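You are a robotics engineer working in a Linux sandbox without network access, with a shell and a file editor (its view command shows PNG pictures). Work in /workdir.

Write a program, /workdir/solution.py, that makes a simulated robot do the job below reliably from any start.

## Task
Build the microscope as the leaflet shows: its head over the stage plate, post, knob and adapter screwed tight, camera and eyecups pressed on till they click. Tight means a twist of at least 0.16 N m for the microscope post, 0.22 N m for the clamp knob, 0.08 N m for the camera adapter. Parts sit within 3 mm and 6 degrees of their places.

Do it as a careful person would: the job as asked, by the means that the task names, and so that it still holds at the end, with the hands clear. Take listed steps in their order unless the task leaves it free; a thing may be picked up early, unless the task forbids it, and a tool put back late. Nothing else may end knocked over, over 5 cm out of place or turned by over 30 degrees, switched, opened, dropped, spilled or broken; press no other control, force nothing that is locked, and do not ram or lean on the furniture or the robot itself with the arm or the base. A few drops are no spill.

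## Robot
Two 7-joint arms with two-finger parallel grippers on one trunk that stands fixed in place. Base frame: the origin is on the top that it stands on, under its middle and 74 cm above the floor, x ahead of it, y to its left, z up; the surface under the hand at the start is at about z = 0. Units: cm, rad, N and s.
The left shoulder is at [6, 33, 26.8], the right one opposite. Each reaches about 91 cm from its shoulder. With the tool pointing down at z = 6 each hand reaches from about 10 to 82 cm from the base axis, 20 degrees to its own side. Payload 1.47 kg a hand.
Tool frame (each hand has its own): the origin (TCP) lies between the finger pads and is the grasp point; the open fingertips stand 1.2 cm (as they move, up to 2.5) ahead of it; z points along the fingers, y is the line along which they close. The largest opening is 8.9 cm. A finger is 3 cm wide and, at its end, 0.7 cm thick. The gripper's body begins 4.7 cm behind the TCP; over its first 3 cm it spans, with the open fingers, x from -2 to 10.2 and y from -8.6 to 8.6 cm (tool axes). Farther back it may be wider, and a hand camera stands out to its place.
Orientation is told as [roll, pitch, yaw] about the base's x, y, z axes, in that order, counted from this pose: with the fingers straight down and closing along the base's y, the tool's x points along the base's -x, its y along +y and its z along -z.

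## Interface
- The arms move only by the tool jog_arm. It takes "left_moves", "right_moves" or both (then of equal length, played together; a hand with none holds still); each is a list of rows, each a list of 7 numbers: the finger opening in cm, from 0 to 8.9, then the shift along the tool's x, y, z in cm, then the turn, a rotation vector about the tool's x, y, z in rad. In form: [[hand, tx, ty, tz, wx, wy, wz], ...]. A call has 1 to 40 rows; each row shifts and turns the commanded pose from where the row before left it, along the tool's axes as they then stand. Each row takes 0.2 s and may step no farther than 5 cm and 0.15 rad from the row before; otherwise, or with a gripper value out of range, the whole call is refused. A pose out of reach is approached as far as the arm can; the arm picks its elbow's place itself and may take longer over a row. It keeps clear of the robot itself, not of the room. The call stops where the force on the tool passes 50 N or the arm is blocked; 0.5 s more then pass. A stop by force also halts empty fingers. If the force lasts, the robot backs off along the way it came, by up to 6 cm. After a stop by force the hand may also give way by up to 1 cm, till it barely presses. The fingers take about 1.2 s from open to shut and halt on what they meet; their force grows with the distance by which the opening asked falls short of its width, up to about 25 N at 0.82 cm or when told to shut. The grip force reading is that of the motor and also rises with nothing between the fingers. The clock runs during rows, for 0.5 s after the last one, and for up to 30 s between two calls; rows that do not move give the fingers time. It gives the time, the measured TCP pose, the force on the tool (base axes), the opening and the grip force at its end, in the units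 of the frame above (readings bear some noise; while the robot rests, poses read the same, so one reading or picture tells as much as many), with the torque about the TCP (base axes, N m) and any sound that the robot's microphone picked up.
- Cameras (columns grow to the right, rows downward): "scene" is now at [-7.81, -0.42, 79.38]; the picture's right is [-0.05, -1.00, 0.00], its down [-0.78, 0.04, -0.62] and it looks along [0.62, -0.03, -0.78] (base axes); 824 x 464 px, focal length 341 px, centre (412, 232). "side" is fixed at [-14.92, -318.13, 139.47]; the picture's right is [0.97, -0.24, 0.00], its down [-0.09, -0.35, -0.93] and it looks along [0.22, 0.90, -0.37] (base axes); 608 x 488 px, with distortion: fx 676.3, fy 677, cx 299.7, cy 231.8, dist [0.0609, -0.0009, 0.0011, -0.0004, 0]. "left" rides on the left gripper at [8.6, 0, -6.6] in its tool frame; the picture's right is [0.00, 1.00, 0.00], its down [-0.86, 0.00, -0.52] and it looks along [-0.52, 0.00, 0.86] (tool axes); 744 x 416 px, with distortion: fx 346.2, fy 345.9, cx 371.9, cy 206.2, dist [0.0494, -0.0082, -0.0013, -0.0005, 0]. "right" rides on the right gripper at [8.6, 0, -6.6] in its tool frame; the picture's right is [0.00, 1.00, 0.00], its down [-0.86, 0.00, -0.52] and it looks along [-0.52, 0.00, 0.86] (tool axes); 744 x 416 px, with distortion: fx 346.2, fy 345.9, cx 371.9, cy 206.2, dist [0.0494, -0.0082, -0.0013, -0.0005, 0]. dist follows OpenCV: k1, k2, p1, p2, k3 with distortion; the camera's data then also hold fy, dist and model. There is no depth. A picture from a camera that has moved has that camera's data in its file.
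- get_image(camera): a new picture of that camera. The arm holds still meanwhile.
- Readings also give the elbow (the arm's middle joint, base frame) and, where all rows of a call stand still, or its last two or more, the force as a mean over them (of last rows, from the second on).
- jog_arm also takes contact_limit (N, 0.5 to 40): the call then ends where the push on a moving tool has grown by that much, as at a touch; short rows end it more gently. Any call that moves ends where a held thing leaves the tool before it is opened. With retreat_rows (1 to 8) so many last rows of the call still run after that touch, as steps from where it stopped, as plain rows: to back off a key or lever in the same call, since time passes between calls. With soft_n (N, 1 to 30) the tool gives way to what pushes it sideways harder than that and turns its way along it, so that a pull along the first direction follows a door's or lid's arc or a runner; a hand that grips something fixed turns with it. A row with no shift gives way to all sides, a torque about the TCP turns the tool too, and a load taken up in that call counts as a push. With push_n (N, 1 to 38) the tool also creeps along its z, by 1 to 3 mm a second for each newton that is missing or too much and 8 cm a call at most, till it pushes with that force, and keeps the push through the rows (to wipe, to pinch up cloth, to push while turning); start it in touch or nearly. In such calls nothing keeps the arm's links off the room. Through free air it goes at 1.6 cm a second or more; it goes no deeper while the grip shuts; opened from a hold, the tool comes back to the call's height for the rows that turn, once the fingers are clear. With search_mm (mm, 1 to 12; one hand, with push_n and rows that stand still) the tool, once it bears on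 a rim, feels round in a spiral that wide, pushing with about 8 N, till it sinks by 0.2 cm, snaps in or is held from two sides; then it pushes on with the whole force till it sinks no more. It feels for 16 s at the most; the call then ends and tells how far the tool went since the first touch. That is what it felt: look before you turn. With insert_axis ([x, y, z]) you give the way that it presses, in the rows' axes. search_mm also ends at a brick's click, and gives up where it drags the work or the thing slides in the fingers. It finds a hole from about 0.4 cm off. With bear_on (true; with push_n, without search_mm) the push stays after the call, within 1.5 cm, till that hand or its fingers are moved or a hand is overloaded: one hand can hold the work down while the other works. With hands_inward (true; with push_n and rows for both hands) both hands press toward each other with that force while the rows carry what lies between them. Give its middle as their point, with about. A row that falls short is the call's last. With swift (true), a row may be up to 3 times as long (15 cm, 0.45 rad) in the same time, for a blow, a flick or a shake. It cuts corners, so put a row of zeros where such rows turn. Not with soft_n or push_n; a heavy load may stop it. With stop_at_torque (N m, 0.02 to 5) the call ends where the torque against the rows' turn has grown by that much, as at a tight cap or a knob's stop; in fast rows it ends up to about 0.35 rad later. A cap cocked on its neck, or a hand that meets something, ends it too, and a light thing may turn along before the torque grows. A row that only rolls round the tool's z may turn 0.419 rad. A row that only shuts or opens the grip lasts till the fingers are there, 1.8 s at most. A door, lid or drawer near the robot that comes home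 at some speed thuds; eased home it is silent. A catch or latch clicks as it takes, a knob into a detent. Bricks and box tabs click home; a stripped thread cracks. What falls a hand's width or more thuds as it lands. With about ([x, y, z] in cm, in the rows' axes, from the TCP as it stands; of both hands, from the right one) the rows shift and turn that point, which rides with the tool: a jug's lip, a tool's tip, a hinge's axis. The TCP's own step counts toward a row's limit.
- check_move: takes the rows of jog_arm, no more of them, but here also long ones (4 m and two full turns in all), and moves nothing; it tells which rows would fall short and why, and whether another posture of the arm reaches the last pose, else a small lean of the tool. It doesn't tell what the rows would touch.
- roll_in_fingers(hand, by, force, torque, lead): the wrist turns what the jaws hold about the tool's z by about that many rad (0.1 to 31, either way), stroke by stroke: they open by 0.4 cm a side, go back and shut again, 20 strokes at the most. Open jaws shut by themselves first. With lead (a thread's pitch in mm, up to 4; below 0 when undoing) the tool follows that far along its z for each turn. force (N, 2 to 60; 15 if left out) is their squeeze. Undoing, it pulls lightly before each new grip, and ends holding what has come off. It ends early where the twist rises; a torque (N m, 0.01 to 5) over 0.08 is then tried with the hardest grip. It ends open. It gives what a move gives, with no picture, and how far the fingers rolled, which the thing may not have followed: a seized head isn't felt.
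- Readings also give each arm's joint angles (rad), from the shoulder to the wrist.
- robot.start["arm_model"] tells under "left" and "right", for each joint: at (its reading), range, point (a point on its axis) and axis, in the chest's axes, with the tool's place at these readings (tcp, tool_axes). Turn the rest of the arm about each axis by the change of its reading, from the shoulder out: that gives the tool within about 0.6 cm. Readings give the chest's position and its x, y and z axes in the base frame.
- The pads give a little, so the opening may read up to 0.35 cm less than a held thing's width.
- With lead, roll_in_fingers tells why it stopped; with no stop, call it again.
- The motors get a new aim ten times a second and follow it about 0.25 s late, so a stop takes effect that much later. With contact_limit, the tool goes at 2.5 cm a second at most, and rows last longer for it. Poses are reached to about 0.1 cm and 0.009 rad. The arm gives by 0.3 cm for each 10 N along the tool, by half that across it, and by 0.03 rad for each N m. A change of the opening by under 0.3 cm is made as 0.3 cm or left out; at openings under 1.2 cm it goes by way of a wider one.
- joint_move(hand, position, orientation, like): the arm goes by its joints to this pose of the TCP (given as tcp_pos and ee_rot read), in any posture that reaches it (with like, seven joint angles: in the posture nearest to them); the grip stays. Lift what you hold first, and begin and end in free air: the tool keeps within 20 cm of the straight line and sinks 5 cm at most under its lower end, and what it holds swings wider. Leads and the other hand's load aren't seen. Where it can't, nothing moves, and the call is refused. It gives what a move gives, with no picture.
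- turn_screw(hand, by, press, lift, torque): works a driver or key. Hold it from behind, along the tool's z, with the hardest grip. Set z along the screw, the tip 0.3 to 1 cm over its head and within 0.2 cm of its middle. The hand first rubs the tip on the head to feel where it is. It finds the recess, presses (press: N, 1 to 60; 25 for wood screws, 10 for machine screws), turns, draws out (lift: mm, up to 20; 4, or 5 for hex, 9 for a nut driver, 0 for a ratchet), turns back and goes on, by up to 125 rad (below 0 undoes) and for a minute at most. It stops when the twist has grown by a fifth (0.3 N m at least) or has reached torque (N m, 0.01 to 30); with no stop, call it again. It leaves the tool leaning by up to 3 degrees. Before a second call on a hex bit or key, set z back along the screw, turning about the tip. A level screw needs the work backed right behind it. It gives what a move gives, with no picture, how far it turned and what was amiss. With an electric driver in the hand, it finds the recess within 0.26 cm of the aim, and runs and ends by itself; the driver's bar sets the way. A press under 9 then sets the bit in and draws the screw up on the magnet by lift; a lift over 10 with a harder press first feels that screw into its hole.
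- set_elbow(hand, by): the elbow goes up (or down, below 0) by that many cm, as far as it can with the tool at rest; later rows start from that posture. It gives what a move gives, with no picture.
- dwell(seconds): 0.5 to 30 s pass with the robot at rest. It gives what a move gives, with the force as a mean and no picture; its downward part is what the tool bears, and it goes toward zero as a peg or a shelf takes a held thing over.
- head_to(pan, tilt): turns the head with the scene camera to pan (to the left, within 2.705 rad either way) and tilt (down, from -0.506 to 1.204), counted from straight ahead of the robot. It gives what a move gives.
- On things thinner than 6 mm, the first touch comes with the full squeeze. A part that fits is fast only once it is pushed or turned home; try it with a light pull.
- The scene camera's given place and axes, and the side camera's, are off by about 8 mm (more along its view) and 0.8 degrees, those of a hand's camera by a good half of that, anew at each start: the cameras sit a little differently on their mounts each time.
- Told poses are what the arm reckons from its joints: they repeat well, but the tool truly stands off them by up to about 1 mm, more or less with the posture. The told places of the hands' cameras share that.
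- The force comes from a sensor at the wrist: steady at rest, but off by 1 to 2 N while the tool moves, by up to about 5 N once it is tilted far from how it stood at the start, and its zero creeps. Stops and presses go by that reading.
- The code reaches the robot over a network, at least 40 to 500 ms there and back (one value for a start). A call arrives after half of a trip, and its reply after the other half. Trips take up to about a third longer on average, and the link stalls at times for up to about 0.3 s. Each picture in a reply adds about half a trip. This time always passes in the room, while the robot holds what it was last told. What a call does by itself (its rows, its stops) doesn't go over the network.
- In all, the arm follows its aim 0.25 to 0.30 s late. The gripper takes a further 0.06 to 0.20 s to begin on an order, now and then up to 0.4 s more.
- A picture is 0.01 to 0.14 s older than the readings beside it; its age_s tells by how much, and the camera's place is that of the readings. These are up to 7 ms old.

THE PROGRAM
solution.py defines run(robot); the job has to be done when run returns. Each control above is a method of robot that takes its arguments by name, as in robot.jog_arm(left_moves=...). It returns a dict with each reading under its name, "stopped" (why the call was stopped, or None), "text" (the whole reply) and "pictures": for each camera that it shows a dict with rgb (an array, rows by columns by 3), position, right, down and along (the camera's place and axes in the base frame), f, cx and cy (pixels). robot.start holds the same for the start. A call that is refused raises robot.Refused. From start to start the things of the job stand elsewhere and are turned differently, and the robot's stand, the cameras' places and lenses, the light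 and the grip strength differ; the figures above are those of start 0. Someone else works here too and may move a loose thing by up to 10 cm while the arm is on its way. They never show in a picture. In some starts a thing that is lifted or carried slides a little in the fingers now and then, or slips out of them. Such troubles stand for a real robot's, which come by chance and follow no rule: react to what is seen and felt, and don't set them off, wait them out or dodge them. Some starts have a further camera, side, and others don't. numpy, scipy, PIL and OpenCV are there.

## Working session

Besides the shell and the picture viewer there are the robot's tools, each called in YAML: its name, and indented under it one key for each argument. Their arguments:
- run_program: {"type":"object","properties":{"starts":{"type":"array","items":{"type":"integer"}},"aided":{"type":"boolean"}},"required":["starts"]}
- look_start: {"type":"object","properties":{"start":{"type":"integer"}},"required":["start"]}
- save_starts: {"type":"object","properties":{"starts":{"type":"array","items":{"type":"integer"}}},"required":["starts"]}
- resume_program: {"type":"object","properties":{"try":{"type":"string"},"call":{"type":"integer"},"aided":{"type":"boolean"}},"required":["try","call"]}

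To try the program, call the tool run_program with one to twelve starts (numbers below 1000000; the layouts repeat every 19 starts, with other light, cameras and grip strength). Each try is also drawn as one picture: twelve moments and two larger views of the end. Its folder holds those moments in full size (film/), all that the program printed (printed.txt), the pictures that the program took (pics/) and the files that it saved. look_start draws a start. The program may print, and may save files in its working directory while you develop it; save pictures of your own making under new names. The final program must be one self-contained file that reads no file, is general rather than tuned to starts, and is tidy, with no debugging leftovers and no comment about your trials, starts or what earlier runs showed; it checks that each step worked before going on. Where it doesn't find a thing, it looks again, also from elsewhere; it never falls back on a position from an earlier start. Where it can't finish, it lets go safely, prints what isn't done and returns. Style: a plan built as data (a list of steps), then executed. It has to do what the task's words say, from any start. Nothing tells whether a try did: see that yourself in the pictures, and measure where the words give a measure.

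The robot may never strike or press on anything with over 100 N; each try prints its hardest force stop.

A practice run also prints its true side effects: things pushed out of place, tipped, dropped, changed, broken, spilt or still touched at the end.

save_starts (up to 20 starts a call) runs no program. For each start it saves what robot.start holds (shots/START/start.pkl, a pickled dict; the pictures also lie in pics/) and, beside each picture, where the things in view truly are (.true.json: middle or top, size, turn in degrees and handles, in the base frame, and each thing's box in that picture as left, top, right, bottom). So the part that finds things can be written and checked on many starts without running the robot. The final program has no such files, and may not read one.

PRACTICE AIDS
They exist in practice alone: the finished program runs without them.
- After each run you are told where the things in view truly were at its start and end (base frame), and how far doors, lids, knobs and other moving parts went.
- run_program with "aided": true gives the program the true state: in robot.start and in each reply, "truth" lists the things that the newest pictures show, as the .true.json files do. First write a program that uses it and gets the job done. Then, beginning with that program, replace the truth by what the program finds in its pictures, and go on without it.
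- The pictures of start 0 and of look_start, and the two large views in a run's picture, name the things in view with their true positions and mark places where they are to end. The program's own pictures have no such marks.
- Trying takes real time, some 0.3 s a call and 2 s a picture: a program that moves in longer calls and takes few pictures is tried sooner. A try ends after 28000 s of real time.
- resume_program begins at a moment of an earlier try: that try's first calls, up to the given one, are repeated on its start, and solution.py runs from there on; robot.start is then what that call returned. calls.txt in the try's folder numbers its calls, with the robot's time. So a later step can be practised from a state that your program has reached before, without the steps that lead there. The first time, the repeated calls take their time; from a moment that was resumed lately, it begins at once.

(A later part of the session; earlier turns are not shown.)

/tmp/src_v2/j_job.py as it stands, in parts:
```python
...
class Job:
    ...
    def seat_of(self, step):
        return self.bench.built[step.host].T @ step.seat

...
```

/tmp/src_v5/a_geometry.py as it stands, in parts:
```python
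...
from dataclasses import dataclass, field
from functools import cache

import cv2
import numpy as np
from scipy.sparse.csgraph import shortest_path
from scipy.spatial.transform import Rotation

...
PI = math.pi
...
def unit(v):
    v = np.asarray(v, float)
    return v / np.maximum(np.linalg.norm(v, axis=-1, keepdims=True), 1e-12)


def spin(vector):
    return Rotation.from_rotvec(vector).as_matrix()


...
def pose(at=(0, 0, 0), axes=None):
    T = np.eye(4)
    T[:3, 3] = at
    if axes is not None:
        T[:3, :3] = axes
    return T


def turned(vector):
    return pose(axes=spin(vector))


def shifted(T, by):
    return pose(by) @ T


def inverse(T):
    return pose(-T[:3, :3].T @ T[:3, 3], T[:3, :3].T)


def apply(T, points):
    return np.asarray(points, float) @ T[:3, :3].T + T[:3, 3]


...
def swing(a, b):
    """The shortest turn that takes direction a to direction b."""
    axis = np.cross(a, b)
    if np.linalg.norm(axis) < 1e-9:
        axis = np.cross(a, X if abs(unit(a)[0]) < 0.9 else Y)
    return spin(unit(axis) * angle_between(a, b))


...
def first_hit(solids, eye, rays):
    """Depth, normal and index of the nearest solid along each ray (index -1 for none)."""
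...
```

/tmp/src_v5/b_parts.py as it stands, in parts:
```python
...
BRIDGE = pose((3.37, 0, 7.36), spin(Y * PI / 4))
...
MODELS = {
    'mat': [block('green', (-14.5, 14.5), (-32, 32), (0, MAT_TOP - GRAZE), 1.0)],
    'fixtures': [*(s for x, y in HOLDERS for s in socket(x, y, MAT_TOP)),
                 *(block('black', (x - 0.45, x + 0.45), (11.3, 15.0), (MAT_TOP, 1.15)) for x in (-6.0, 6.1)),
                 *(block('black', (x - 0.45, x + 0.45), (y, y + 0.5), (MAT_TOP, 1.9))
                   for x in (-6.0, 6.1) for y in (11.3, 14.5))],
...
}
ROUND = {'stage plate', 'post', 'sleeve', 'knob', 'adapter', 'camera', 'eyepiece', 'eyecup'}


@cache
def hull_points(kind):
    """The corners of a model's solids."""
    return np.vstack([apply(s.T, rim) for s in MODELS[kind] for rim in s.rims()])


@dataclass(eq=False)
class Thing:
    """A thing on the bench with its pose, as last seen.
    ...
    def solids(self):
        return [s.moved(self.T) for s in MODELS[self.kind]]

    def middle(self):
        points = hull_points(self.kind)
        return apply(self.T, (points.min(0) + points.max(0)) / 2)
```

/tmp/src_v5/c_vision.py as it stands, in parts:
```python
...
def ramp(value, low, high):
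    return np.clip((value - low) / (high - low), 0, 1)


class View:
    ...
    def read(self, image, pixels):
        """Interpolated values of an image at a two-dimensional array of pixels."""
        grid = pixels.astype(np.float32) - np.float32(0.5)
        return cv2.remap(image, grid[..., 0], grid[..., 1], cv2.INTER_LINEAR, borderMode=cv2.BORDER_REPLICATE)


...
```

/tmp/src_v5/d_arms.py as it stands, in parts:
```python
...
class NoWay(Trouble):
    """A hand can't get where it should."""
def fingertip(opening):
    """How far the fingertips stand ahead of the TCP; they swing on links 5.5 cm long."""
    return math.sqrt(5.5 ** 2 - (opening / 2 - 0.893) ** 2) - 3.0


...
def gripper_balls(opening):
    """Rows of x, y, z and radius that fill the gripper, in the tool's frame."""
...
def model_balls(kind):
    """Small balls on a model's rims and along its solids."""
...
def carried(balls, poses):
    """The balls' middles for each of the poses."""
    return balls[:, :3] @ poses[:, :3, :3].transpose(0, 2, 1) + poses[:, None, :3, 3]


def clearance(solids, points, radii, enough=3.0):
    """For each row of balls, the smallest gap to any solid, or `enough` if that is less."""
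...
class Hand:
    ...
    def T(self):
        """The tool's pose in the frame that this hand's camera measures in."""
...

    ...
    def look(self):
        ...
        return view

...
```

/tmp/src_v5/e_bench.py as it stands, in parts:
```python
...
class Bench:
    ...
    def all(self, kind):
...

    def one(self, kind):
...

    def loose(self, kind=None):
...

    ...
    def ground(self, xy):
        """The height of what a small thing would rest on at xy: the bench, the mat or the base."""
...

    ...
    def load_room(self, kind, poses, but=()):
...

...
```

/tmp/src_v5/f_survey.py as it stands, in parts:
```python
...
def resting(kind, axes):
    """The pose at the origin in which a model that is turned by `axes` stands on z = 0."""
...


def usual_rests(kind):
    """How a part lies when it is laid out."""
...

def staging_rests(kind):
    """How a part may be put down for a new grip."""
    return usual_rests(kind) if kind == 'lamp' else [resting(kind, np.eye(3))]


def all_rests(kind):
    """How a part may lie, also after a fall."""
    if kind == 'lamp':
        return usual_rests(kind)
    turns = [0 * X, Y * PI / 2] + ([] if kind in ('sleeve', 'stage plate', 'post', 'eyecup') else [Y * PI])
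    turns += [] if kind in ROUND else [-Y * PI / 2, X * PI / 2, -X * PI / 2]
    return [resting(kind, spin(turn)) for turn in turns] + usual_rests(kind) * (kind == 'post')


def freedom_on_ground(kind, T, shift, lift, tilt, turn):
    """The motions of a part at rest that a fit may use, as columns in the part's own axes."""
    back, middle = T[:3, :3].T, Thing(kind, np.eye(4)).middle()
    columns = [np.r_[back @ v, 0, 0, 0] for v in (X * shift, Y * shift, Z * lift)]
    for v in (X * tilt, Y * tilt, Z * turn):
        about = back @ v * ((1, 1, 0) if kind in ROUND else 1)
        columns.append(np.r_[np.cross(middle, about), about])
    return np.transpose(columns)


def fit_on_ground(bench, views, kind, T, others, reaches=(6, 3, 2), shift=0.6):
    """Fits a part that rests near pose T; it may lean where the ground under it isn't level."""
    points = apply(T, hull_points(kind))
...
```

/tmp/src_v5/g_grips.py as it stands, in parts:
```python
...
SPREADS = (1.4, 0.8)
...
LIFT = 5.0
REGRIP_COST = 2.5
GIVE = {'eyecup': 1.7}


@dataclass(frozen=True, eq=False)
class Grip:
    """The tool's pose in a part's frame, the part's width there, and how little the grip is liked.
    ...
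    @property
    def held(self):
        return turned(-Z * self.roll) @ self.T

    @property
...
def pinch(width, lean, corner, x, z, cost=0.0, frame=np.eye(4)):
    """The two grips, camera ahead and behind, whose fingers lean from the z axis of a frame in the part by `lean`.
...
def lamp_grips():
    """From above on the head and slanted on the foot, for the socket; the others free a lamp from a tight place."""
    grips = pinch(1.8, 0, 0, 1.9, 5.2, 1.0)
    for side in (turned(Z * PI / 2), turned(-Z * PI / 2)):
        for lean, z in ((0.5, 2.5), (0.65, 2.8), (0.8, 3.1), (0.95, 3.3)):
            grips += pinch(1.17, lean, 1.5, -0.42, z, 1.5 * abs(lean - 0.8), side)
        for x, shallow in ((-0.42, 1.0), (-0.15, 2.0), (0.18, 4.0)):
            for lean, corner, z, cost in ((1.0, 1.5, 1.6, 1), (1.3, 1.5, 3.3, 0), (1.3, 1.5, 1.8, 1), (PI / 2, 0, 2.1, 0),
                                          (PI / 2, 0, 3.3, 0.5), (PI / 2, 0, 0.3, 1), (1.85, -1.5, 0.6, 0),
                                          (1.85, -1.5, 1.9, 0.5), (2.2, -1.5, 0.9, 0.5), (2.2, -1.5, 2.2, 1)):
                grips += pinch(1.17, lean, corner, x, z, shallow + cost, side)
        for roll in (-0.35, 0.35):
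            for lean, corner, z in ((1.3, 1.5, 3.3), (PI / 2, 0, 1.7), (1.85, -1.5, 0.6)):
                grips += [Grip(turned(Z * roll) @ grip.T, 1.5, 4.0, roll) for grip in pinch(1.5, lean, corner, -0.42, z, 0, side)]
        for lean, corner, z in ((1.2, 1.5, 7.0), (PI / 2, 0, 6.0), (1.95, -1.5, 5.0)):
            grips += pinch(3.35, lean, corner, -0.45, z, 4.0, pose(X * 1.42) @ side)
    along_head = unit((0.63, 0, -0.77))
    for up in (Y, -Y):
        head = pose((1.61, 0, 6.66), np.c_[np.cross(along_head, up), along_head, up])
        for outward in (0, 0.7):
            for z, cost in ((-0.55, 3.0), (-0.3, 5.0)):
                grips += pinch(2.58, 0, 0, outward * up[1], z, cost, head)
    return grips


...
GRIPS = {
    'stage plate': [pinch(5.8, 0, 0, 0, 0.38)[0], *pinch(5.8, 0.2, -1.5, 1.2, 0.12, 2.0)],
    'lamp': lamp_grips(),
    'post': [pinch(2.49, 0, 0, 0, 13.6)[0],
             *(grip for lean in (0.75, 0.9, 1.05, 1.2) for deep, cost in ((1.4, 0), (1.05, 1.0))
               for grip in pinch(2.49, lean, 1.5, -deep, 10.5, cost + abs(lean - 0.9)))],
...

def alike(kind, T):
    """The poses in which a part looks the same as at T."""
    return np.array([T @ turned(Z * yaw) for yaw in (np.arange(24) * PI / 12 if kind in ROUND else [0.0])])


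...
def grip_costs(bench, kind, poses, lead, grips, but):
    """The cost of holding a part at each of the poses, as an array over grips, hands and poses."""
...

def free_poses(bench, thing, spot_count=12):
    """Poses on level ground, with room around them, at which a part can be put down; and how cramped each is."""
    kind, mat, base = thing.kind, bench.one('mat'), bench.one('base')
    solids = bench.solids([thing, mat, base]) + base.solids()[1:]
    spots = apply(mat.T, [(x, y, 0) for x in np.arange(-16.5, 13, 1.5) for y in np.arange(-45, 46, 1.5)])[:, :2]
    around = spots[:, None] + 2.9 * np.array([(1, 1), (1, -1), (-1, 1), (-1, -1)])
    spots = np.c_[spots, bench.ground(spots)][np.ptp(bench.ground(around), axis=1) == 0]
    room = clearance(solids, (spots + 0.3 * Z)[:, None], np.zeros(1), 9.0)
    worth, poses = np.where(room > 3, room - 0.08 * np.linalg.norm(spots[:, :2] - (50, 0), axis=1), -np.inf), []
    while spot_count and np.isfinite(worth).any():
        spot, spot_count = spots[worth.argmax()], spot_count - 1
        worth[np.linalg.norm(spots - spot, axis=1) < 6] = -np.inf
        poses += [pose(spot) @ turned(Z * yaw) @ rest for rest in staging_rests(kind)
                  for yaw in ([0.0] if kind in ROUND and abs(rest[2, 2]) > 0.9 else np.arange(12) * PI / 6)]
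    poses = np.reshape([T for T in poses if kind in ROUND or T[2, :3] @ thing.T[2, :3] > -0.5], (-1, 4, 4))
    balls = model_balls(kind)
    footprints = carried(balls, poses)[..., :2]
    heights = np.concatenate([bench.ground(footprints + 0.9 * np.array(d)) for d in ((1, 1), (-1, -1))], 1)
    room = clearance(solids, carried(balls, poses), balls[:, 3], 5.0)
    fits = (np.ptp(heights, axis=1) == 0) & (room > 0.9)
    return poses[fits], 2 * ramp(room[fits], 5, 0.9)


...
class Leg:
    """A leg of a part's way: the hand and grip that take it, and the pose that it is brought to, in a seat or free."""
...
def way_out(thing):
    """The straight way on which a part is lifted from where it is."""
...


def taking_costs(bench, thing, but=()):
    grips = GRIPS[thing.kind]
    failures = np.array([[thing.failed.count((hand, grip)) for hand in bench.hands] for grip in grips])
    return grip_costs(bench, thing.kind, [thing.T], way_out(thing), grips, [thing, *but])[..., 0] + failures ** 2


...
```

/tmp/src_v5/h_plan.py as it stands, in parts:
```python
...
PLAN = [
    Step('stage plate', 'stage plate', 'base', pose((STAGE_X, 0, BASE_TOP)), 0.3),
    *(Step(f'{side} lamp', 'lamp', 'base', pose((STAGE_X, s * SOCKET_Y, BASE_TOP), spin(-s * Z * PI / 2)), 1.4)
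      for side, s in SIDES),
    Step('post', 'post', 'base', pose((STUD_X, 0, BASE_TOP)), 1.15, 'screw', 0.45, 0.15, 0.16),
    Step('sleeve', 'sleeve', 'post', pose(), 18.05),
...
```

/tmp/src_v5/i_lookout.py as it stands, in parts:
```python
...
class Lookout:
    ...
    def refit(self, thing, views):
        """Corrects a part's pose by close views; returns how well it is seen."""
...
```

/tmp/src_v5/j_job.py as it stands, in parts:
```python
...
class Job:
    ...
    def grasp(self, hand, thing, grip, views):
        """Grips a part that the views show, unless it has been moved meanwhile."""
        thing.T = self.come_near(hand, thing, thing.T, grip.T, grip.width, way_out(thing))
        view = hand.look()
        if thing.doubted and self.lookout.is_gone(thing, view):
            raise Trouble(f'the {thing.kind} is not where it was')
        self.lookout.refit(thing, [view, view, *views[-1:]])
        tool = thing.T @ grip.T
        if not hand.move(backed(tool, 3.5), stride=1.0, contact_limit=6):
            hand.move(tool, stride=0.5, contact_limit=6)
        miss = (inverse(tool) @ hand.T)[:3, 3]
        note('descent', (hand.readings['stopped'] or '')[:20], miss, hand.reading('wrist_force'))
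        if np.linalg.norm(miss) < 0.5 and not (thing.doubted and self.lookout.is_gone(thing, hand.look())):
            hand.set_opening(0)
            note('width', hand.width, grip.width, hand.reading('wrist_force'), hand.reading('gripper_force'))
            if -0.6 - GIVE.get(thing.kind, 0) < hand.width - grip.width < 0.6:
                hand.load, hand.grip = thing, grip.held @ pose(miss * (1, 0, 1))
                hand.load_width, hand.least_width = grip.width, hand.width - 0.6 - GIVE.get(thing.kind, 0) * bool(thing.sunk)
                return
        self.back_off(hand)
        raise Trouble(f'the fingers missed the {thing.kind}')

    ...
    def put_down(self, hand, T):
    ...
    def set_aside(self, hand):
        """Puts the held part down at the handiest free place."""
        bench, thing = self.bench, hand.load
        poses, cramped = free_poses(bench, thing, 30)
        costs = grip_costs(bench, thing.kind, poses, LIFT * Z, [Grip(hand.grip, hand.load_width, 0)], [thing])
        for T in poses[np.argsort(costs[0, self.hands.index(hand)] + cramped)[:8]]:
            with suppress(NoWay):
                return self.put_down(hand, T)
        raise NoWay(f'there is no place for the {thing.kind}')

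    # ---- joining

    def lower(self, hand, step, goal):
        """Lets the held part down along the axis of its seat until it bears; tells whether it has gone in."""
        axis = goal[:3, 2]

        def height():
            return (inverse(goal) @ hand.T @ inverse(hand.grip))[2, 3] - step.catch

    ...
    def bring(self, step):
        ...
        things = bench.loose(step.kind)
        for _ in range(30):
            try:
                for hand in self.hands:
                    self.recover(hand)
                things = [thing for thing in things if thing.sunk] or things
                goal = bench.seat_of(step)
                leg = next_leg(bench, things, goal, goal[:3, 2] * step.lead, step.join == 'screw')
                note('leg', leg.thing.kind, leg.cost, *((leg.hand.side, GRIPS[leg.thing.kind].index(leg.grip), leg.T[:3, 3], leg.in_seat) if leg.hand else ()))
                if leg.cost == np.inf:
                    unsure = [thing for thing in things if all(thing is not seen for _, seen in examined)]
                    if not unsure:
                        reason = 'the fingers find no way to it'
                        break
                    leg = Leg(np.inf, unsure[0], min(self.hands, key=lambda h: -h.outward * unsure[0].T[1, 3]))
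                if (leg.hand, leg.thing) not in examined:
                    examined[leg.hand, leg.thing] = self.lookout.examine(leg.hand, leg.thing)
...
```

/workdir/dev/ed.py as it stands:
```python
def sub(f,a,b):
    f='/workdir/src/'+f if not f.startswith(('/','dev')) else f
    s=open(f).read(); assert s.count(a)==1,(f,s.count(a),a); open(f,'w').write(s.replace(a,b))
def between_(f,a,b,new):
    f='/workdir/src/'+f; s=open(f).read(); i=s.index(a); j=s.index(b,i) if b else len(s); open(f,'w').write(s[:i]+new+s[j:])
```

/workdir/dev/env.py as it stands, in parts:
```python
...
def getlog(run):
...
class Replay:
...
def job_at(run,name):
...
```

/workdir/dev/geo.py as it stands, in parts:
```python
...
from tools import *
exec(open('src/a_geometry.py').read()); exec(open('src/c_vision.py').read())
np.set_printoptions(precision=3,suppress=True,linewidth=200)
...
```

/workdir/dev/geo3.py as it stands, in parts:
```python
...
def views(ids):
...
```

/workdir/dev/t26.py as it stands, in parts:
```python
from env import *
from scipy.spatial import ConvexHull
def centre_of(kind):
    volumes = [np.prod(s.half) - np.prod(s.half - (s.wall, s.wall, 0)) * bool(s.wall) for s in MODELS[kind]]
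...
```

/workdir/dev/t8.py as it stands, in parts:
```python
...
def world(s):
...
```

```bash
cd /workdir && cat > /tmp/e1.py <<'E'
exec(open('dev/ed.py').read())
sub('a_geometry.py','from scipy.spatial.transform import Rotation','from scipy.spatial import ConvexHull\nfrom scipy.spatial.transform import Rotation')
sub('a_geometry.py','from functools import cache\n','from functools import cache\nfrom itertools import islice, product\n')
sub('b_parts.py',"'eyepiece', 'eyecup'}\n","'eyepiece', 'eyecup'}\nNEVER_HEAD_DOWN = {'stage plate', 'lamp', 'post', 'sleeve', 'eyecup'}  # they would topple, or both ends are alike\n")
between_('f_survey.py','def staging_rests(kind):','def freedom_on_ground','''@cache
def all_rests(kind):
    """How a part may lie after a fall: on any face of its hull that has the centre of mass over it."""
    volumes = [s.half[2] * (np.prod(s.half[:2]) - np.prod(s.half[:2] - s.wall) * bool(s.wall)) for s in MODELS[kind]]
    faces = -ConvexHull(hull_points(kind) - np.average([s.T[:3, 3] for s in MODELS[kind]], 0, volumes)).equations
    faces = faces[np.argsort(faces[:, 3])]
    ups, heights, found = faces[:, :3], faces[:, 3], []
    for up in ups[(heights[:, None] * ups @ ups.T <= heights + 1e-4).all(1)]:
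        up = np.array([-math.hypot(*up[:2]), 0, up[2]]) if kind in ROUND else up
        if all(up @ other < 0.95 for other in found) and (up[2] > -0.99 or kind not in NEVER_HEAD_DOWN):
            found.append(up)
    return [resting(kind, swing(up, Z)) for up in found]


def useful_rests(thing):
    """How a part may be put down, the best for a new grip first: upright, or for a lamp on its side. Last, as it is."""
    best = Y * math.copysign(1, thing.T[2, 1]) if thing.kind == 'lamp' else Z
    return [*sorted(all_rests(thing.kind), key=lambda rest: -rest[2, :3] @ best), resting(thing.kind, thing.T[:3, :3])]


''')
sub('g_grips.py',"REGRIP_COST = 2.5\n","REGRIP_COST, SPARE_COST = 2.5, 6.0\nSLACK = 0.4  # a part may be let go this far over the ground, where the fingers come down first\n")
sub('g_grips.py','''    def held(self):
        return turned(-Z * self.roll) @ self.T
''','''    def closed(self):
        return Grip(turned(-Z * self.roll) @ self.T, self.width, self.cost)
''')
sub('j_job.py','grip.held @ pose','grip.closed.T @ pose')
sub('g_grips.py','''        for roll in (-0.35, 0.35):
            for lean, corner, z in ((1.3, 1.5, 3.3), (PI / 2, 0, 1.7), (1.85, -1.5, 0.6)):
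                grips += [Grip(turned(Z * roll) @ grip.T, 1.5, 4.0, roll) for grip in pinch(1.5, lean, corner, -0.42, z, 0, side)]
''','')
between_('g_grips.py','def alike(kind, T):','@dataclass\nclass Access','''# Where else the fingers can close on a part: its width, a point between the pads, the way they close, and the roll.
SITES = {
    'stage plate': [(5.8, 0.4 * Z, Y, 0)],
    'lamp': [*((1.17 * (math.cos(roll) + abs(math.sin(roll))), z * Z, spin(Z * roll) @ way, roll)
               for z in (0.8, 2.6) for way in (X, Y) for roll in (-0.56, -0.28, 0, 0.28, 0.56)),
             *((1.76, (1.95, 0, 6.25), spin(LAMP_BEAM * k * PI / 6) @ Y, 0) for k in range(6))],
    'post': [(2.49, z * Z, Y, 0) for z in (5.0, 8.4, 12.0)],
    'sleeve': [(3.34, z * Z, Y, 0) for z in (3.0, 5.5, 8.0)],
    'focus arm': [(7.26, (3.25, 0, 3.3), Y, 0), (6.85, (1.45, 0, 4.0), X, 0), (6.0, (2.8, 0, 3.0), Z, 0),
                  (3.94, (0, 0, 3.0), Y, 0), (6.78, (8.42, 0, 0.9), Y, 0)],
    'knob': [(3.56, 0.9 * Z, Y, 0)],
    'head': [(5.8, (x, 0, z), Y, 0) for x in (-1.8, 0.3) for z in (5.3, 7.5)] + [(5.02, 2 * Z, way, 0) for way in (X, Y)],
    'adapter': [(3.4, 1.45 * Z, Y, 0)],
    'camera': [(3.94, 1.85 * Z, Y, 0)],
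    'eyepiece': [(3.08, 3.0 * Z, Y, 0)],
    'eyecup': [(3.44, 0.74 * Z, Y, 0)],
}


def alike(kind, T):
    """The poses in which a part looks the same as at T."""
    return np.array([T @ turned(Z * yaw) for yaw in (np.arange(24) * PI / 12 if kind in ROUND else [0.0])])


def backed(tools, distance):
    return tools @ pose((0, 0, -distance))


@cache
def spare_grips(kind):
    """Grips from all sides, for a part that lies awkwardly."""
    found = []
    for width, at, closing, roll in SITES[kind]:
        grips = [Grip(pose(at, swing(Y, closing) @ spin(Y * lean) @ spin(Z * flip)) @ pose((x, 0, depth - fingertip(width))),
                      width, SPARE_COST + shallow + abs(x) + 3 * abs(roll), roll)
                 for lean, flip, x, (depth, shallow)
                 in product(np.arange(16) * PI / 8, (0, PI), (-1, 0, 1), ((0.3, 3.0), (0.8, 1.0), (1.5, 0.0)))]
        tools, balls = np.array([grip.T for grip in grips]), gripper_balls(width)
        room = np.min([clearance(MODELS[kind], carried(balls, backed(tools, d)), balls[:, 3], 0.0) for d in (0, 1.5, 3)], 0)
        found += [grip for grip, free in zip(grips, room > -0.08) if free]
    return found


''')
sub('g_grips.py',"    along_head = unit((0.63, 0, -0.77))\n","")
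sub('g_grips.py',"np.cross(along_head, up), along_head, up","np.cross(LAMP_BEAM, up), LAMP_BEAM, up")
sub('g_grips.py',"GIVE = {'eyecup': 1.7}\n","GIVE = {'eyecup': 1.7}\nLAMP_BEAM = unit((0.63, 0, -0.77))\n")
sub('g_grips.py','def free_poses(bench, thing, spot_count=12):','def free_poses(bench, thing, rest, spot_count=12):')
sub('g_grips.py','''        poses += [pose(spot) @ turned(Z * yaw) @ rest for rest in staging_rests(kind)
                  for yaw in ([0.0] if kind in ROUND and abs(rest[2, 2]) > 0.9 else np.arange(12) * PI / 6)]
    poses = np.reshape([T for T in poses if kind in ROUND or T[2, :3] @ thing.T[2, :3] > -0.5], (-1, 4, 4))
    balls = model_balls(kind)
''','''        poses += [pose(spot) @ turned(Z * yaw) @ rest
                  for yaw in ([0.0] if kind in ROUND and abs(rest[2, 2]) > 0.99 else np.arange(12) * PI / 6)]
    poses, balls = np.reshape(poses, (-1, 4, 4)), model_balls(kind)
''')
between_('g_grips.py','def taking_costs(bench',None,'''def taking_costs(bench, thing, but=(), spare=False):
    """The cost of taking a part from where it is, as an array over its usual or its spare grips, and hands."""
    grips = spare_grips(thing.kind) if spare else GRIPS[thing.kind]
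    failures = np.array([[thing.failed.count((hand, grip)) for hand in bench.hands] for grip in grips])
    return grip_costs(bench, thing.kind, [thing.T], way_out(thing), grips, [thing, *but])[..., 0] + failures ** 2


def best_leg(bench, thing, costs, poses, seat_count):
    """The leg of least cost, from an array over the usual grips, hands and poses; the first poses are in the seat."""
    grip, hand, index = np.unravel_index(costs.argmin(), costs.shape)
    return Leg(costs.min(), thing, bench.hands[hand], GRIPS[thing.kind][grip], poses[index], index < seat_count)


def fit_for(kind, rest, grips, taking):
    """The indices of the five grips of least cost with which the gripper stays off the ground at a rest."""
    poses = alike(kind, rest)

    def stays_clear(index):
        balls = gripper_balls(grips[index].width + SPREADS[-1])
        return (carried(balls, poses @ grips[index].closed.T)[..., 2] - balls[:, 3]).min(1).max() > 0

    order = np.argsort(taking.min(1))[:np.isfinite(taking).any(1).sum()]
    return list(islice(filter(stays_clear, order), 5))


def legs_aside(bench, thing, grips, taking):
    """Legs that put a part down at a free place, lying as usefully as the grips allow; the best first."""
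    for rest in useful_rests(thing):
        rest = shifted(rest, SLACK * Z)
        used = fit_for(thing.kind, rest, grips, taking)
        poses, cramped = free_poses(bench, thing, rest) if used else ((), ())
        if len(poses):
            there = grip_costs(bench, thing.kind, poses, LIFT * Z, [grips[i].closed for i in used], [thing])
            costs = taking[used, :, None] + there + cramped + REGRIP_COST
            for i, hand, index in zip(*np.unravel_index(np.argsort(costs, None)[:8], costs.shape)):
                if np.isfinite(costs[i, hand, index]):
                    yield Leg(costs[i, hand, index], thing, bench.hands[hand], grips[used[i]], poses[index])


def leg_aside(bench, thing, spare=False):
    grips = spare_grips(thing.kind) if spare else GRIPS[thing.kind]
    return next(legs_aside(bench, thing, grips, taking_costs(bench, thing, spare=spare)), Leg(np.inf, thing))


def leg_to_a_stop(bench, thing, leaving, seat_stops):
    """The first leg of the best way to the seat on which a part is put down for new grips.

    `leaving` holds the cost of each usual grip and hand at the seat.
    """
    grips, taking, rest = GRIPS[thing.kind], taking_costs(bench, thing), useful_rests(thing)[0]
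    poses, cramped = free_poses(bench, thing, rest)
    poses, cramped = [*seat_stops, *poses], np.r_[np.ones(len(seat_stops)), cramped] + REGRIP_COST
    if not np.isfinite(taking).any() or not poses:
        return Leg(np.inf, thing)
    liked = [i for i, grip in enumerate(grips) if grip.cost <= 1 and grip.T[2, 2] < -0.5]
    used = sorted({*fit_for(thing.kind, rest, grips, taking), *liked})
    there = np.full((*taking.shape, len(poses)), np.inf)
    there[used] = grip_costs(bench, thing.kind, poses, LIFT * Z, [grips[i] for i in used], [thing])
    exits = leaving
    for _ in range(3):
        onward = there + cramped + (there + exits[..., None]).min((0, 1))
        exits = np.minimum(leaving, onward.min(-1))
    return best_leg(bench, thing, taking[..., None] + onward, poses, len(seat_stops))


def leg_to_hold(bench, things, axial):
    """The best hand and grip for holding one of the things where it is."""
    legs = []
    for thing in things:
        costs = taking_costs(bench, thing)
        costs[[axial and not grip.axial for grip in GRIPS[thing.kind]]] = np.inf
        legs.append(best_leg(bench, thing, costs[..., None], [thing.T], 1))
    return min(legs, key=lambda leg: leg.cost)


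def leg_to_make_room(bench, things, spare=False):
    """The best leg that moves aside a loose part which hinders the fingers at the things; its cost is net of the gain."""
    hindered = min(20.0, *(taking_costs(bench, thing, spare=spare).min() for thing in things))
    legs = [Leg(np.inf, things[0])]
    for thing in things if hindered > 5 else ():
        for other in bench.loose():
            if other is not thing and np.linalg.norm(other.middle() - thing.middle()) < 17:
                gain = hindered - taking_costs(bench, thing, [other], spare).min()
                if gain > 3:
                    legs.append(leg_aside(bench, other))
                    legs[-1].cost -= gain + REGRIP_COST
    return min(legs, key=lambda leg: leg.cost)


def next_leg(bench, things, goal, lead, axial):
    """The next leg in bringing one of the things to a seat; with `axial`, the last grip must lie along its axis.

    The more awkward the plain ways are, the more kinds of way are weighed.
    """
    def best():
        return min(legs, key=lambda leg: leg.cost)

    kind = things[0].kind
    leaving = grip_costs(bench, kind, [goal], lead, GRIPS[kind], things)[..., 0]
    leaving[[axial and not grip.axial for grip in GRIPS[kind]]] = np.inf
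    legs = [best_leg(bench, thing, (taking_costs(bench, thing) + leaving)[..., None], [goal], 1) for thing in things]
    if best().cost > 7:
        clearing = leg_to_make_room(bench, things)
        if clearing.cost < 0:
            return clearing
        seat_stops = [goal @ turned(Z * k * PI / 2) for k in (1, 2, 3) if kind == 'lamp']
        legs += [leg_to_a_stop(bench, thing, leaving, seat_stops) for thing in things]
    if best().cost > 18 and np.isfinite(leaving).any():
        legs += [leg_aside(bench, thing, spare=True) for thing in things]
        for leg in legs[-len(things):]:
            leg.cost += leaving.min() + 2 * REGRIP_COST
    return best() if best().cost < np.inf else leg_to_make_room(bench, things, spare=True)
''')
between_('j_job.py','        bench, thing = self.bench, hand.load\n        poses, cramped = free_poses','    # ---- joining','''        thing, taking = hand.load, np.array([[0 if other is hand else np.inf for other in self.hands]])
        thing.T = hand.T @ inverse(hand.grip)
        for leg in legs_aside(self.bench, thing, [Grip(hand.grip, hand.load_width, 0)], taking):
            with suppress(NoWay):
                return self.put_down(hand, leg.T)
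        raise NoWay(f'there is no place for the {thing.kind}')

''')
sub('j_job.py',"GRIPS[leg.thing.kind].index(leg.grip), leg.T","(GRIPS[leg.thing.kind] + [leg.grip]).index(leg.grip), leg.grip.cost, leg.T")
E
python3 /tmp/e1.py && cat > dev/t27.py <<'E'
from env import *
import time
for k in GRIPS:
    t=time.time(); print(k,len(GRIPS[k]),len(spare_grips(k)),len(all_rests(k)),'%.1fs'%(time.time()-t))
job=job_at('27_49','right lamp'); b=job.bench; th=b.loose('lamp')[0]
log=getlog('27_49'); views=[]
for n in (130,133):
    r=Replay('27_49'); r.n=n-1; h=b.hands[log[n][1]['camera']=='right']; h.robot=r; h.readings.update(log[n-1][2]); views.append(h.look())
job.lookout.refit(th,views); step=PLAN[2]; goal=b.seat_of(step); t=time.time()
leg=next_leg(b,[th],goal,goal[:3,2]*step.lead,False); print(leg.cost,leg.hand.side,leg.grip,leg.T,time.time()-t); print(th.T@leg.grip.T)
E
python3 dev/t27.py
```

```text
stage plate 3 288 2 0.0s
lamp 166 5536 8 1.6s
post 17 636 2 0.1s
sleeve 9 756 2 0.1s
focus arm 26 905 14 0.3s
knob 7 288 3 0.0s
head 6 825 13 0.4s
adapter 7 288 4 0.1s
camera 7 288 3 0.0s
eyepiece 11 288 3 0.1s
eyecup 11 288 2 0.0s
refit lamp [-0.51 -0.25 -0.01] up [0.45 0.89 0.01] 0.65
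21.053935893477135 right Grip(T=array([[-0.  ,  0.85, -0.53,  1.17],
       [-0.  , -0.53, -0.85,  1.86],
       [-1.  ,  0.  ,  0.  ,  0.8 ],
       [ 0.  ,  0.  ,  0.  ,  1.  ]]), width=1.6127763314531303, cost=10.68, roll=-0.56) [[  0.47   0.01  -0.88  54.32]
 [ -0.88   0.05  -0.47 -35.73]
 [  0.04   1.     0.03   1.01]
 [  0.     0.     0.     1.  ]] 3.404533863067627
[[  0.32  -0.94   0.09  69.01]
 [ -0.95  -0.31   0.04 -18.86]
 [ -0.01  -0.1   -1.     3.06]
 [  0.     0.     0.     1.  ]]
```

```bash
cd /workdir && cat > dev/t28.py <<'E'
# Monte Carlo: planning for fallen parts.  usage: t28.py seed0 seed1 [kind]
from env import *
from t8 import world
import time
def centre_of(kind):
    volumes = [s.half[2] * (np.prod(s.half[:2]) - np.prod(s.half[:2] - s.wall) * bool(s.wall)) for s in MODELS[kind]]
    return np.average([s.T[:3, 3] for s in MODELS[kind]], 0, volumes)
def settle_on(bench,th):
    mid=th.middle(); lo=mid[:2]-13; g=np.stack(np.meshgrid(np.arange(130)*.2,np.arange(130)*.2,indexing='ij'),-1)+lo
    S=[s for s in bench.solids([th]) if s.T[2,3]-(np.abs(s.T[2,:3])@s.half)<4]
    d=first_hit(S,np.r_[mid[:2],1e4],unit(np.c_[g.reshape(-1,2)-mid[:2],np.full(130*130,-1e4)]))[0]
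    H=np.where(np.isfinite(d),1e4-d,0).reshape(130,130); H=np.where(np.abs(H-0.58)<.03,0.7,H)
    balls=model_balls(th.kind); c=centre_of(th.kind); T=th.T
    tips=np.array([(a,b,0) for a in range(-3,4) for b in range(-3,4)])
    for step in (0.03,)*25+(0.008,)*3:
        m=pose(apply(T,c)); P=np.array([m@turned(step*v)@inverse(m)@T for v in tips]); p=carried(balls,P)
        ij=np.clip(((p[...,:2]-lo)/.2+.5).astype(int),0,129)
        lifts=(H[ij[...,0],ij[...,1]]-p[...,2]+balls[:,3]).max(1)+1e-4*np.abs(tips).sum(1)
        T=shifted(P[lifts.argmin()],Z*lifts.min())
        if lifts.argmin()==24 and step>0.01: pass
    return T
def scene(seed,kind=None):
    rng=np.random.default_rng(seed); steps=[s for s in PLAN if isinstance(s,Step)]
    while True:
        lay=int(rng.integers(19))
        if os.path.exists(f'dev/world{lay}.pkl'): break
    bench=world(lay); bench.built={'base':bench.one('base')}
    k=rng.choice([i for i,s in enumerate(steps) if kind in (None,s.kind)])
    for s in steps[:k]:
        th=bench.loose(s.kind)[0]; th.T=bench.seat_of(s); th.built=True; bench.built[s.name]=th
    step=steps[k]; th=bench.loose(step.kind)[0]; home=th.middle()[:2]; seat=bench.seat_of(step)[:2,3]
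    for _ in range(200):
        xy=home+rng.uniform(0,1)*(seat-home)+rng.normal(0,3,2)
        T=pose((*xy,0))@turned(Z*rng.uniform(0,2*PI))@(Rotation.random(random_state=rng).as_matrix() is not None and resting(th.kind,Rotation.random(random_state=rng).as_matrix()) if rng.random()<0.7 else usual_rests(th.kind)[0])
        th.T=T; th.T=settle_on(bench,th)
        if th.kind in NEVER_HEAD_DOWN and th.T[2,2]<-0.7:
            if th.kind in('lamp','post'): continue
            h=hull_points(th.kind)[:,2].max(); th.T=th.T@pose(h*Z,spin(X*PI))
        low=apply(th.T,hull_points(th.kind)); 
        if (low[:,2]-bench.ground(low[:,:2])).min()<0.25 and bench.load_room(th.kind,th.T[None],[th])[0]>-0.25: break
    return lay,bench,step,th
if __name__=='__main__':
  for seed in range(int(sys.argv[1]),int(sys.argv[2])):
    lay,bench,step,th=scene(seed,sys.argv[3] if len(sys.argv)>3 else None); t0=time.time()
    line=f'{seed} L{lay} {step.name} {apply(inverse(bench.one("mat").T),th.middle()).round(1)} up {th.T[2,:3].round(1)}: '; goal=bench.seat_of(step)
    for k in range(7):
        w=next_leg(bench,[th],goal,goal[:3,2]*step.lead,step.join=='screw')
        if not np.isfinite(w.cost): line+='FAIL'; break
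        if w.cost<0: line+=f'[{w.thing.kind}]'
        line+=f"{w.hand.side[0].upper()}{'s' if w.grip.cost>=SPARE_COST else ''}{w.cost:.0f}"
        if w.T is goal: break
        w.thing.T=w.T; line+='^' if w.in_seat else '>'
        if not w.in_seat and w.T[2,2]<0.99: w.thing.T=settle_on(bench,w.thing)
        elif not w.in_seat: w.thing.T=pose((*w.T[:2,3],float(bench.ground(w.T[:2,3]))),w.T[:3,:3])
    else: line+='LOOP'
    print(line,'%.0fs'%(time.time()-t0),flush=True)
E
(OMP_NUM_THREADS=1 timeout 550 python3 dev/t28.py 0 70 > /tmp/mc_a.txt 2>&1 &) ; OMP_NUM_THREADS=1 timeout 550 python3 dev/t28.py 100 170 > /tmp/mc_b.txt 2>&1; sleep 5; cat /tmp/mc_a.txt /tmp/mc_b.txt | wc -l; grep -h 'FAIL\|LOOP\|Error\|line' /tmp/mc_a.txt /tmp/mc_b.txt; head -20 /tmp/mc_a.txt
```

```text
135
1 L8 head [ -4.5 -21.8   5. ] up [0.2 0.9 0.2]: Ls15>Rs15>Rs14>Rs14>Rs14>Rs14>Rs14>LOOP 5s
6 L8 head [-13.7 -21.3   4.9] up [0.2 0.9 0.4]: Rs16>Ls16>Rs15>Rs14>Rs14>Rs14>Rs14>LOOP 5s
14 L2 right eyepiece [-4.9  2.5  3.8] up [0.6 0.8 0. ]: FAIL 3s
15 L17 camera [-1.4  2.3  4.7] up [-0.1  0.3 -0.9]: FAIL 3s
16 L10 head [ -0.3 -12.6   6.4] up [ 1. -0.  0.]: Ls15>Rs14>Rs14>Rs14>Rs14>Rs14>Rs14>LOOP 4s
45 L17 camera adapter [3.3 3.6 4.1] up [-0.9  0.2 -0.4]: FAIL 4s
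48 L2 focus arm [-8.6 -3.8  6. ] up [0.1 0.8 0.6]: Ls17>Ls14>Ls14>Ls14>Ls14>Ls14>Ls14>LOOP 12s
55 L18 right eyepiece [3.2 4.2 4.8] up [0. 0. 1.]: FAIL 6s
57 L1 camera [-2.9  1.   4.6] up [ 0.2 -0.2  1. ]: FAIL 3s
63 L8 head [ -6.8 -18.6   5. ] up [0.2 0.9 0.2]: Rs15>Rs14>Rs14>Rs14>Rs14>Rs14>Rs14>LOOP 5s
107 L2 camera [4.2 3.3 4.3] up [ 0.  -0.1 -1. ]: FAIL 5s
119 L8 right eyecup [5.  2.2 3. ] up [-0. -0.  1.]: FAIL 4s
121 L5 camera adapter [12.9 -2.4  2.6] up [0. 0. 1.]: FAIL 2s
125 L8 right eyepiece [3.7 6.6 3.8] up [0.6 0.8 0. ]: FAIL 5s
147 L1 right eyecup [9.7 0.7 3. ] up [-0. -0.  1.]: FAIL 5s
158 L7 right eyecup [ 5.4 -0.9  3. ] up [0. 0. 1.]: FAIL 4s
160 L1 head [ -4.3 -11.8   5.8] up [ 0.3  0.3 -0.9]: Rs19>Ls15>Rs14>Rs14>Rs14>Rs14>Rs14>LOOP 5s
0 L16 camera adapter [10.5  5.6  4.2] up [0. 0. 1.]: L5>L0 5s
1 L8 head [ -4.5 -21.8   5. ] up [0.2 0.9 0.2]: Ls15>Rs15>Rs14>Rs14>Rs14>Rs14>Rs14>LOOP 5s
2 L15 post [ 0.2 11.7  1.9] up [-0.1 -1.   0. ]: R5>R0 6s
3 L15 left lamp [-12.3 -20.8   1.4] up [-0.9 -0.1  0.4]: [head]R-16>Rs23>R4 7s
4 L13 right eyecup [11.2  9.9  1.4] up [-0.  0.  1.]: L4 1s
5 L15 stage plate [-3.2  1.7  2.9] up [ 0. -0.  1.]: R2 0s
6 L8 head [-13.7 -21.3   4.9] up [0.2 0.9 0.4]: Rs16>Ls16>Rs15>Rs14>Rs14>Rs14>Rs14>LOOP 5s
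7 L17 camera adapter [ 7.1 27.9  2.4] up [-0.9 -0.3  0. ]: Ls18>R0 4s
8 L13 sleeve [-11.7  -1.3   3.5] up [ 0.7  0.7 -0.2]: Ls19>L1 5s
9 L8 left eyecup [ 4.6 16.8  1.5] up [0. 0. 1.]: R3 1s
10 L14 right eyecup [ 1.6 14.5  1.4] up [-0.  0.  1.]: R3 1s
11 L2 left lamp [ 12.4 -10.4   2.1] up [ 0.1 -1.   0.2]: R11>R4 4s
12 L11 post [-5.1 10.5  3.1] up [-1.   0.   0.1]: L5>L0 7s
13 L17 left eyecup [13.4  8.   1.4] up [0. 0. 1.]: L4 1s
14 L2 right eyepiece [-4.9  2.5  3.8] up [0.6 0.8 0. ]: FAIL 3s
15 L17 camera [-1.4  2.3  4.7] up [-0.1  0.3 -0.9]: FAIL 3s
16 L10 head [ -0.3 -12.6   6.4] up [ 1. -0.  0.]: Ls15>Rs14>Rs14>Rs14>Rs14>Rs14>Rs14>LOOP 4s
17 L14 right eyepiece [-9.1 12.2  2.2] up [-0.9 -0.3  0. ]: Ls17>L2 5s
18 L16 focus arm [-5.6 -7.7  5.7] up [-0.   0.5 -0.8]: Rs14>R3 2s
19 L11 focus arm [-6.4 -3.   5.3] up [0. 0. 1.]: R4 0s
```

```bash
cd /workdir && cat > /tmp/e1.py <<'E'
exec(open('dev/ed.py').read())
between_('g_grips.py','def fit_for(kind','def legs_aside','''def fit_for(kind, rest, grips, taking):
    """The indices of the five grips that best serve both to take a part and to put it down at a rest."""
    tools = alike(kind, rest) @ np.array([grip.closed.T for grip in grips])[:, None]

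    def stays_clear(index):
        balls = gripper_balls(grips[index].width + SPREADS[-1])
        return (carried(balls, tools[index])[..., 2] - balls[:, 3]).min(1).max() > 0

    costs = taking.min(1) + 12 * ramp(tools[..., 2, 2].min(1), -0.7, 0)
    return list(islice(filter(stays_clear, np.argsort(costs)[:np.isfinite(costs).sum()]), 5))


''')
sub('g_grips.py',"""    'head': [(5.8, (x, 0, z), Y, 0) for x in (-1.8, 0.3) for z in (5.3, 7.5)] + [(5.02, 2 * Z, way, 0) for way in (X, Y)],
""","""    'head': [*((5.8, (x, 0, z), Y, 0) for x in (-1.8, 0.3) for z in (5.3, 7.5)), (5.02, 2 * Z, X, 0), (5.02, 2 * Z, Y, 0),
             *((3.6, apply(BRIDGE, y * Y), BRIDGE[:3, 0], 0) for y in (-3.2, 3.2))],
""")
E
python3 /tmp/e1.py; (OMP_NUM_THREADS=1 timeout 550 python3 dev/t28.py 0 25 head > /tmp/mc_a.txt 2>&1;OMP_NUM_THREADS=1 timeout 550 python3 dev/t28.py 0 25 'focus arm' >> /tmp/mc_a.txt 2>&1 ) & OMP_NUM_THREADS=1 timeout 550 python3 dev/t28.py 0 60 lamp > /tmp/mc_b.txt 2>&1; wait; cat /tmp/mc_a.txt /tmp/mc_b.txt | wc -l; grep -h 'FAIL\|LOOP\|Error\|line' /tmp/mc_a.txt /tmp/mc_b.txt; cut -d: -f2 /tmp/mc_a.txt /tmp/mc_b.txt| tr '\n' ' '; grep -h lifted runs/027_start48/notes.txt | cut -c1-60
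```

```text
110
8 L13 head [ 1.8 -5.3  5.3] up [-0.9 -0.   0.5]: FAIL 1s
18 L16 head [2.1 0.4 7.3] up [ 0.2 -0.  -1. ]: FAIL 1s
12 L11 focus arm [ -8.4 -10.2   5.3] up [-0.3  0.9 -0.2]: Ls14>Ls14>Ls14>Ls14>Ls14>Ls14>Ls14>LOOP 18s
21 L5 focus arm [-10.8  -9.8   3.1] up [-0.5  0.  -0.9]: Ls15>Ls15>Ls15>Ls15>Ls15>Ls15>Ls15>LOOP 12s
 L0 0s  Rs18>L2 1s  L0 0s  R2 0s  R1 0s  Ls15>Rs17>L0 2s  Ls17>Ls14>L0 2s  R2 0s  FAIL 1s  R0 0s  Rs20>Rs17>R0 2s  R0 0s  Ls14>L0 1s  R0 0s  Rs17>R1 1s  Rs17>R0 1s  Ls15>Rs18>L0 2s  Rs16>Rs17>R0 2s  FAIL 1s  Rs18>R0 1s  L0 0s  Rs17>R0 1s  R1 0s  R1 0s  Rs17>R0 1s  L1 0s  L1 0s  L1 0s  L1 0s  Rs18>R2 2s  L1 0s  Rs14>R1 2s  R3 0s  Ls16>Ls22>Rs15>R0 5s  L0 0s  Ls16>Rs17>R0 4s  L0 0s  Ls14>Ls14>Ls14>Ls14>Ls14>Ls14>Ls14>LOOP 18s  R5 0s  R3 0s  Ls18>Ls15>R4 3s  R2 0s  Ls14>Rs16>R0 3s  Rs14>R3 2s  R4 0s  [head]R-18>L3 1s  Ls15>Ls15>Ls15>Ls15>Ls15>Ls15>Ls15>LOOP 12s  L1 0s  L1 0s  Rs15>R2 2s  L11>R6 4s  R17>R9^R1 5s  R12>R6 3s  [head]R-16>Rs23>R4 9s  Rs21>R9>R4 8s  R3 1s  R10^R1 3s  Rs21>R4 3s  L7^L1 4s  R12>L8^R1 8s  Ls19>L9^R1 7s  R11>R4 4s  L14>R8^L1 8s  R4 0s  R12>R4 4s  Rs24>Ls21>L5 4s  R15>R9^R1 7s  R12>R7 6s  L7^R1 3s  R4 1s  Ls17>L4 4s  L7^R1 2s  R8>R3 4s  R9>R5 4s  L14>L9^L1 7s  Rs17>Rs22>R3 5s  L8>L3 4s  R11>R4 4s  R3 1s  L14^L1 4s  R11>R3 4s  Rs18>R12^R1 7s  R9>R3 4s  Ls19>Ls20>L7^L1 10s  Ls20>L7 4s  L10>R3 4s  L8>R3 4s  R12>R6 4s  [focus arm]R-15>R9^R1 3s  R11>R5 4s  R6 0s  R11>R5 4s  R9^L1 3s  R10>R5 4s  [sleeve]R-16>L9^R1 7s  R12>R7 3s  Rs18>Rs20>R10>R4 9s  L12>L10^L1 6s  R10>R4 4s  R12>R5 3s  R7 0s  R9^R1 2s  R11>R5 3s  L10>L3 4s  R9>R3 4s  R9>L3 3s  Ls20>L15>L8^R1 10s  L13>L10^L1 6s  Rs21>Rs22>R3 5s  L2 0s [50] lifted None 5.80 [-0.3 -0.7 -0.3]
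[79] lifted None 1.20 [-0.1  1.9  0.3]
[113] lifted None 1.81 [-0.2  0.2 -0.1]
[139] lifted None 1.20 [ 0.1 -1.7  0.5]
[158] lifted None 1.20 [-0.1  2.6  1.1]
[189] lifted None 2.44 [ 0.2 -1.6 -1.9]
[210] lifted None 2.48 [-0.3 -0.2 -2.2]
[246] lifted None 3.40 [-0.2 -0.1  0.3]
[272] lifted None 6.80 [-0.4 -0.1 -3.4]
[302] lifted None 3.59 [ 0.8  0.5 -0.2]
[367] lifted None 5.80 [-0.3 -0.4 -6.3]
[399] lifted None 3.36 [ 0.8  0.7 -0.4]
[430] lifted None 3.99 [ 0.8  0.8 -0.5]
[465] lifted None 3.09 [ 0.9  0.6 -0.4]
[495] lifted None 3.09 [ 0.6  0.8 -0.1]
[529] lifted None 1.68 [0.5 0.7 0. ]
[565] lifted None 1.68 [0.8 0.7 0.2]
```

```bash
cd /workdir && cat > dev/t29.py <<'E'
from t28 import *
for seed in (12,21):
    lay,bench,step,th=scene(seed,'focus arm'); goal=bench.seat_of(step)
    for k in range(3):
        w=next_leg(bench,[th],goal,goal[:3,2]*step.lead,False); a=th.T[2,:3].copy(); th.T=w.T; th.T=settle_on(bench,th); print(seed,a,'->',w.T[2,:3],'->',th.T[2,:3],w.grip.width,w.grip.T[:3,2])
E
python3 dev/t29.py
```

```text
12 [-0.28  0.94 -0.19] -> [0.14 0.83 0.54] -> [0.14 0.82 0.56] 6.85 [ 0. -1.  0.]
12 [0.14 0.82 0.56] -> [0.14 0.83 0.54] -> [0.14 0.82 0.56] 6.85 [ 0. -1.  0.]
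12 [0.14 0.82 0.56] -> [0.14 0.83 0.54] -> [0.14 0.82 0.56] 6.85 [ 0. -1.  0.]
21 [-0.52  0.   -0.86] -> [-0.38 -0.67 -0.64] -> [-0.39 -0.63 -0.67] 3.94 [0.38 0.   0.92]
21 [-0.39 -0.63 -0.67] -> [-0.38 -0.67 -0.64] -> [-0.39 -0.63 -0.67] 3.94 [0.38 0.   0.92]
21 [-0.39 -0.63 -0.67] -> [-0.38 -0.67 -0.64] -> [-0.39 -0.63 -0.67] 3.94 [0.38 0.   0.92]
```

```bash
cd /workdir && cat > dev/t29.py <<'E'
from t28 import *
for seed in (12,21):
    lay,bench,step,th=scene(seed,'focus arm'); goal=bench.seat_of(step)
    w=next_leg(bench,[th],goal,goal[:3,2]*step.lead,False); th.T=w.T; th.T=settle_on(bench,th)
    grips=spare_grips(th.kind); taking=taking_costs(bench,th,spare=True); print(th.middle(),np.isfinite(taking).sum(0))
    for rest in useful_rests(th)[:8]:
        rest=shifted(rest,SLACK*Z); used=fit_for(th.kind,rest,grips,taking); poses,_=free_poses(bench,th,rest)
        there=grip_costs(bench,th.kind,poses,LIFT*Z,[grips[i].closed for i in used],[th]) if used and len(poses) else np.zeros((0,2,0))
        print(rest[2,:3],len(used),len(poses),np.isfinite(there).sum((0,2)),np.isfinite(taking[used]).sum(0),[(grips[i].width,round((rest@grips[i].T)[2,2],1)) for i in used[:3]])
E
python3 dev/t29.py | sed 's/np.float64//g'
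```

```text
[ 34.59 -40.29   3.8 ] [27 40]
[0. 0. 1.] 5 76 [0 4] [5 0] [(6.85, (-0.4)), (6.85, (-0.4)), (6.85, (-0.4))]
[ 0.14 -0.83  0.54] 0 70 [0 0] [0 0] []
[0.14 0.83 0.54] 5 70 [50 95] [5 5] [(6.85, (-0.8)), (6.85, (-0.8)), (6.85, (-0.8))]
[1. 0. 0.] 5 99 [26 67] [0 5] [(6.0, (-0.7)), (6.0, (-0.7)), (6.0, (-0.7))]
[ 0.59 -0.81 -0.  ] 0 78 [0 0] [0 0] []
[ 0.59  0.81 -0.  ] 5 77 [37 67] [5 5] [(6.85, (-0.8)), (6.85, (-0.8)), (6.0, (-0.8))]
[-0. -1. -0.] 0 77 [0 0] [0 0] []
[-0.  1. -0.] 5 74 [ 71 247] [5 5] [(6.85, (-1.0)), (6.85, (-1.0)), (6.85, (-1.0))]
[39.69 34.52  2.92] [76 29]
[0. 0. 1.] 0 62 [0 0] [0 0] []
[ 0.14 -0.83  0.54] 0 59 [0 0] [0 0] []
[0.14 0.83 0.54] 0 59 [0 0] [0 0] []
[1. 0. 0.] 0 80 [0 0] [0 0] []
[ 0.59 -0.81 -0.  ] 0 66 [0 0] [0 0] []
[ 0.59  0.81 -0.  ] 0 67 [0 0] [0 0] []
[-0. -1. -0.] 0 64 [0 0] [0 0] []
[-0.  1. -0.] 0 64 [0 0] [0 0] []
```

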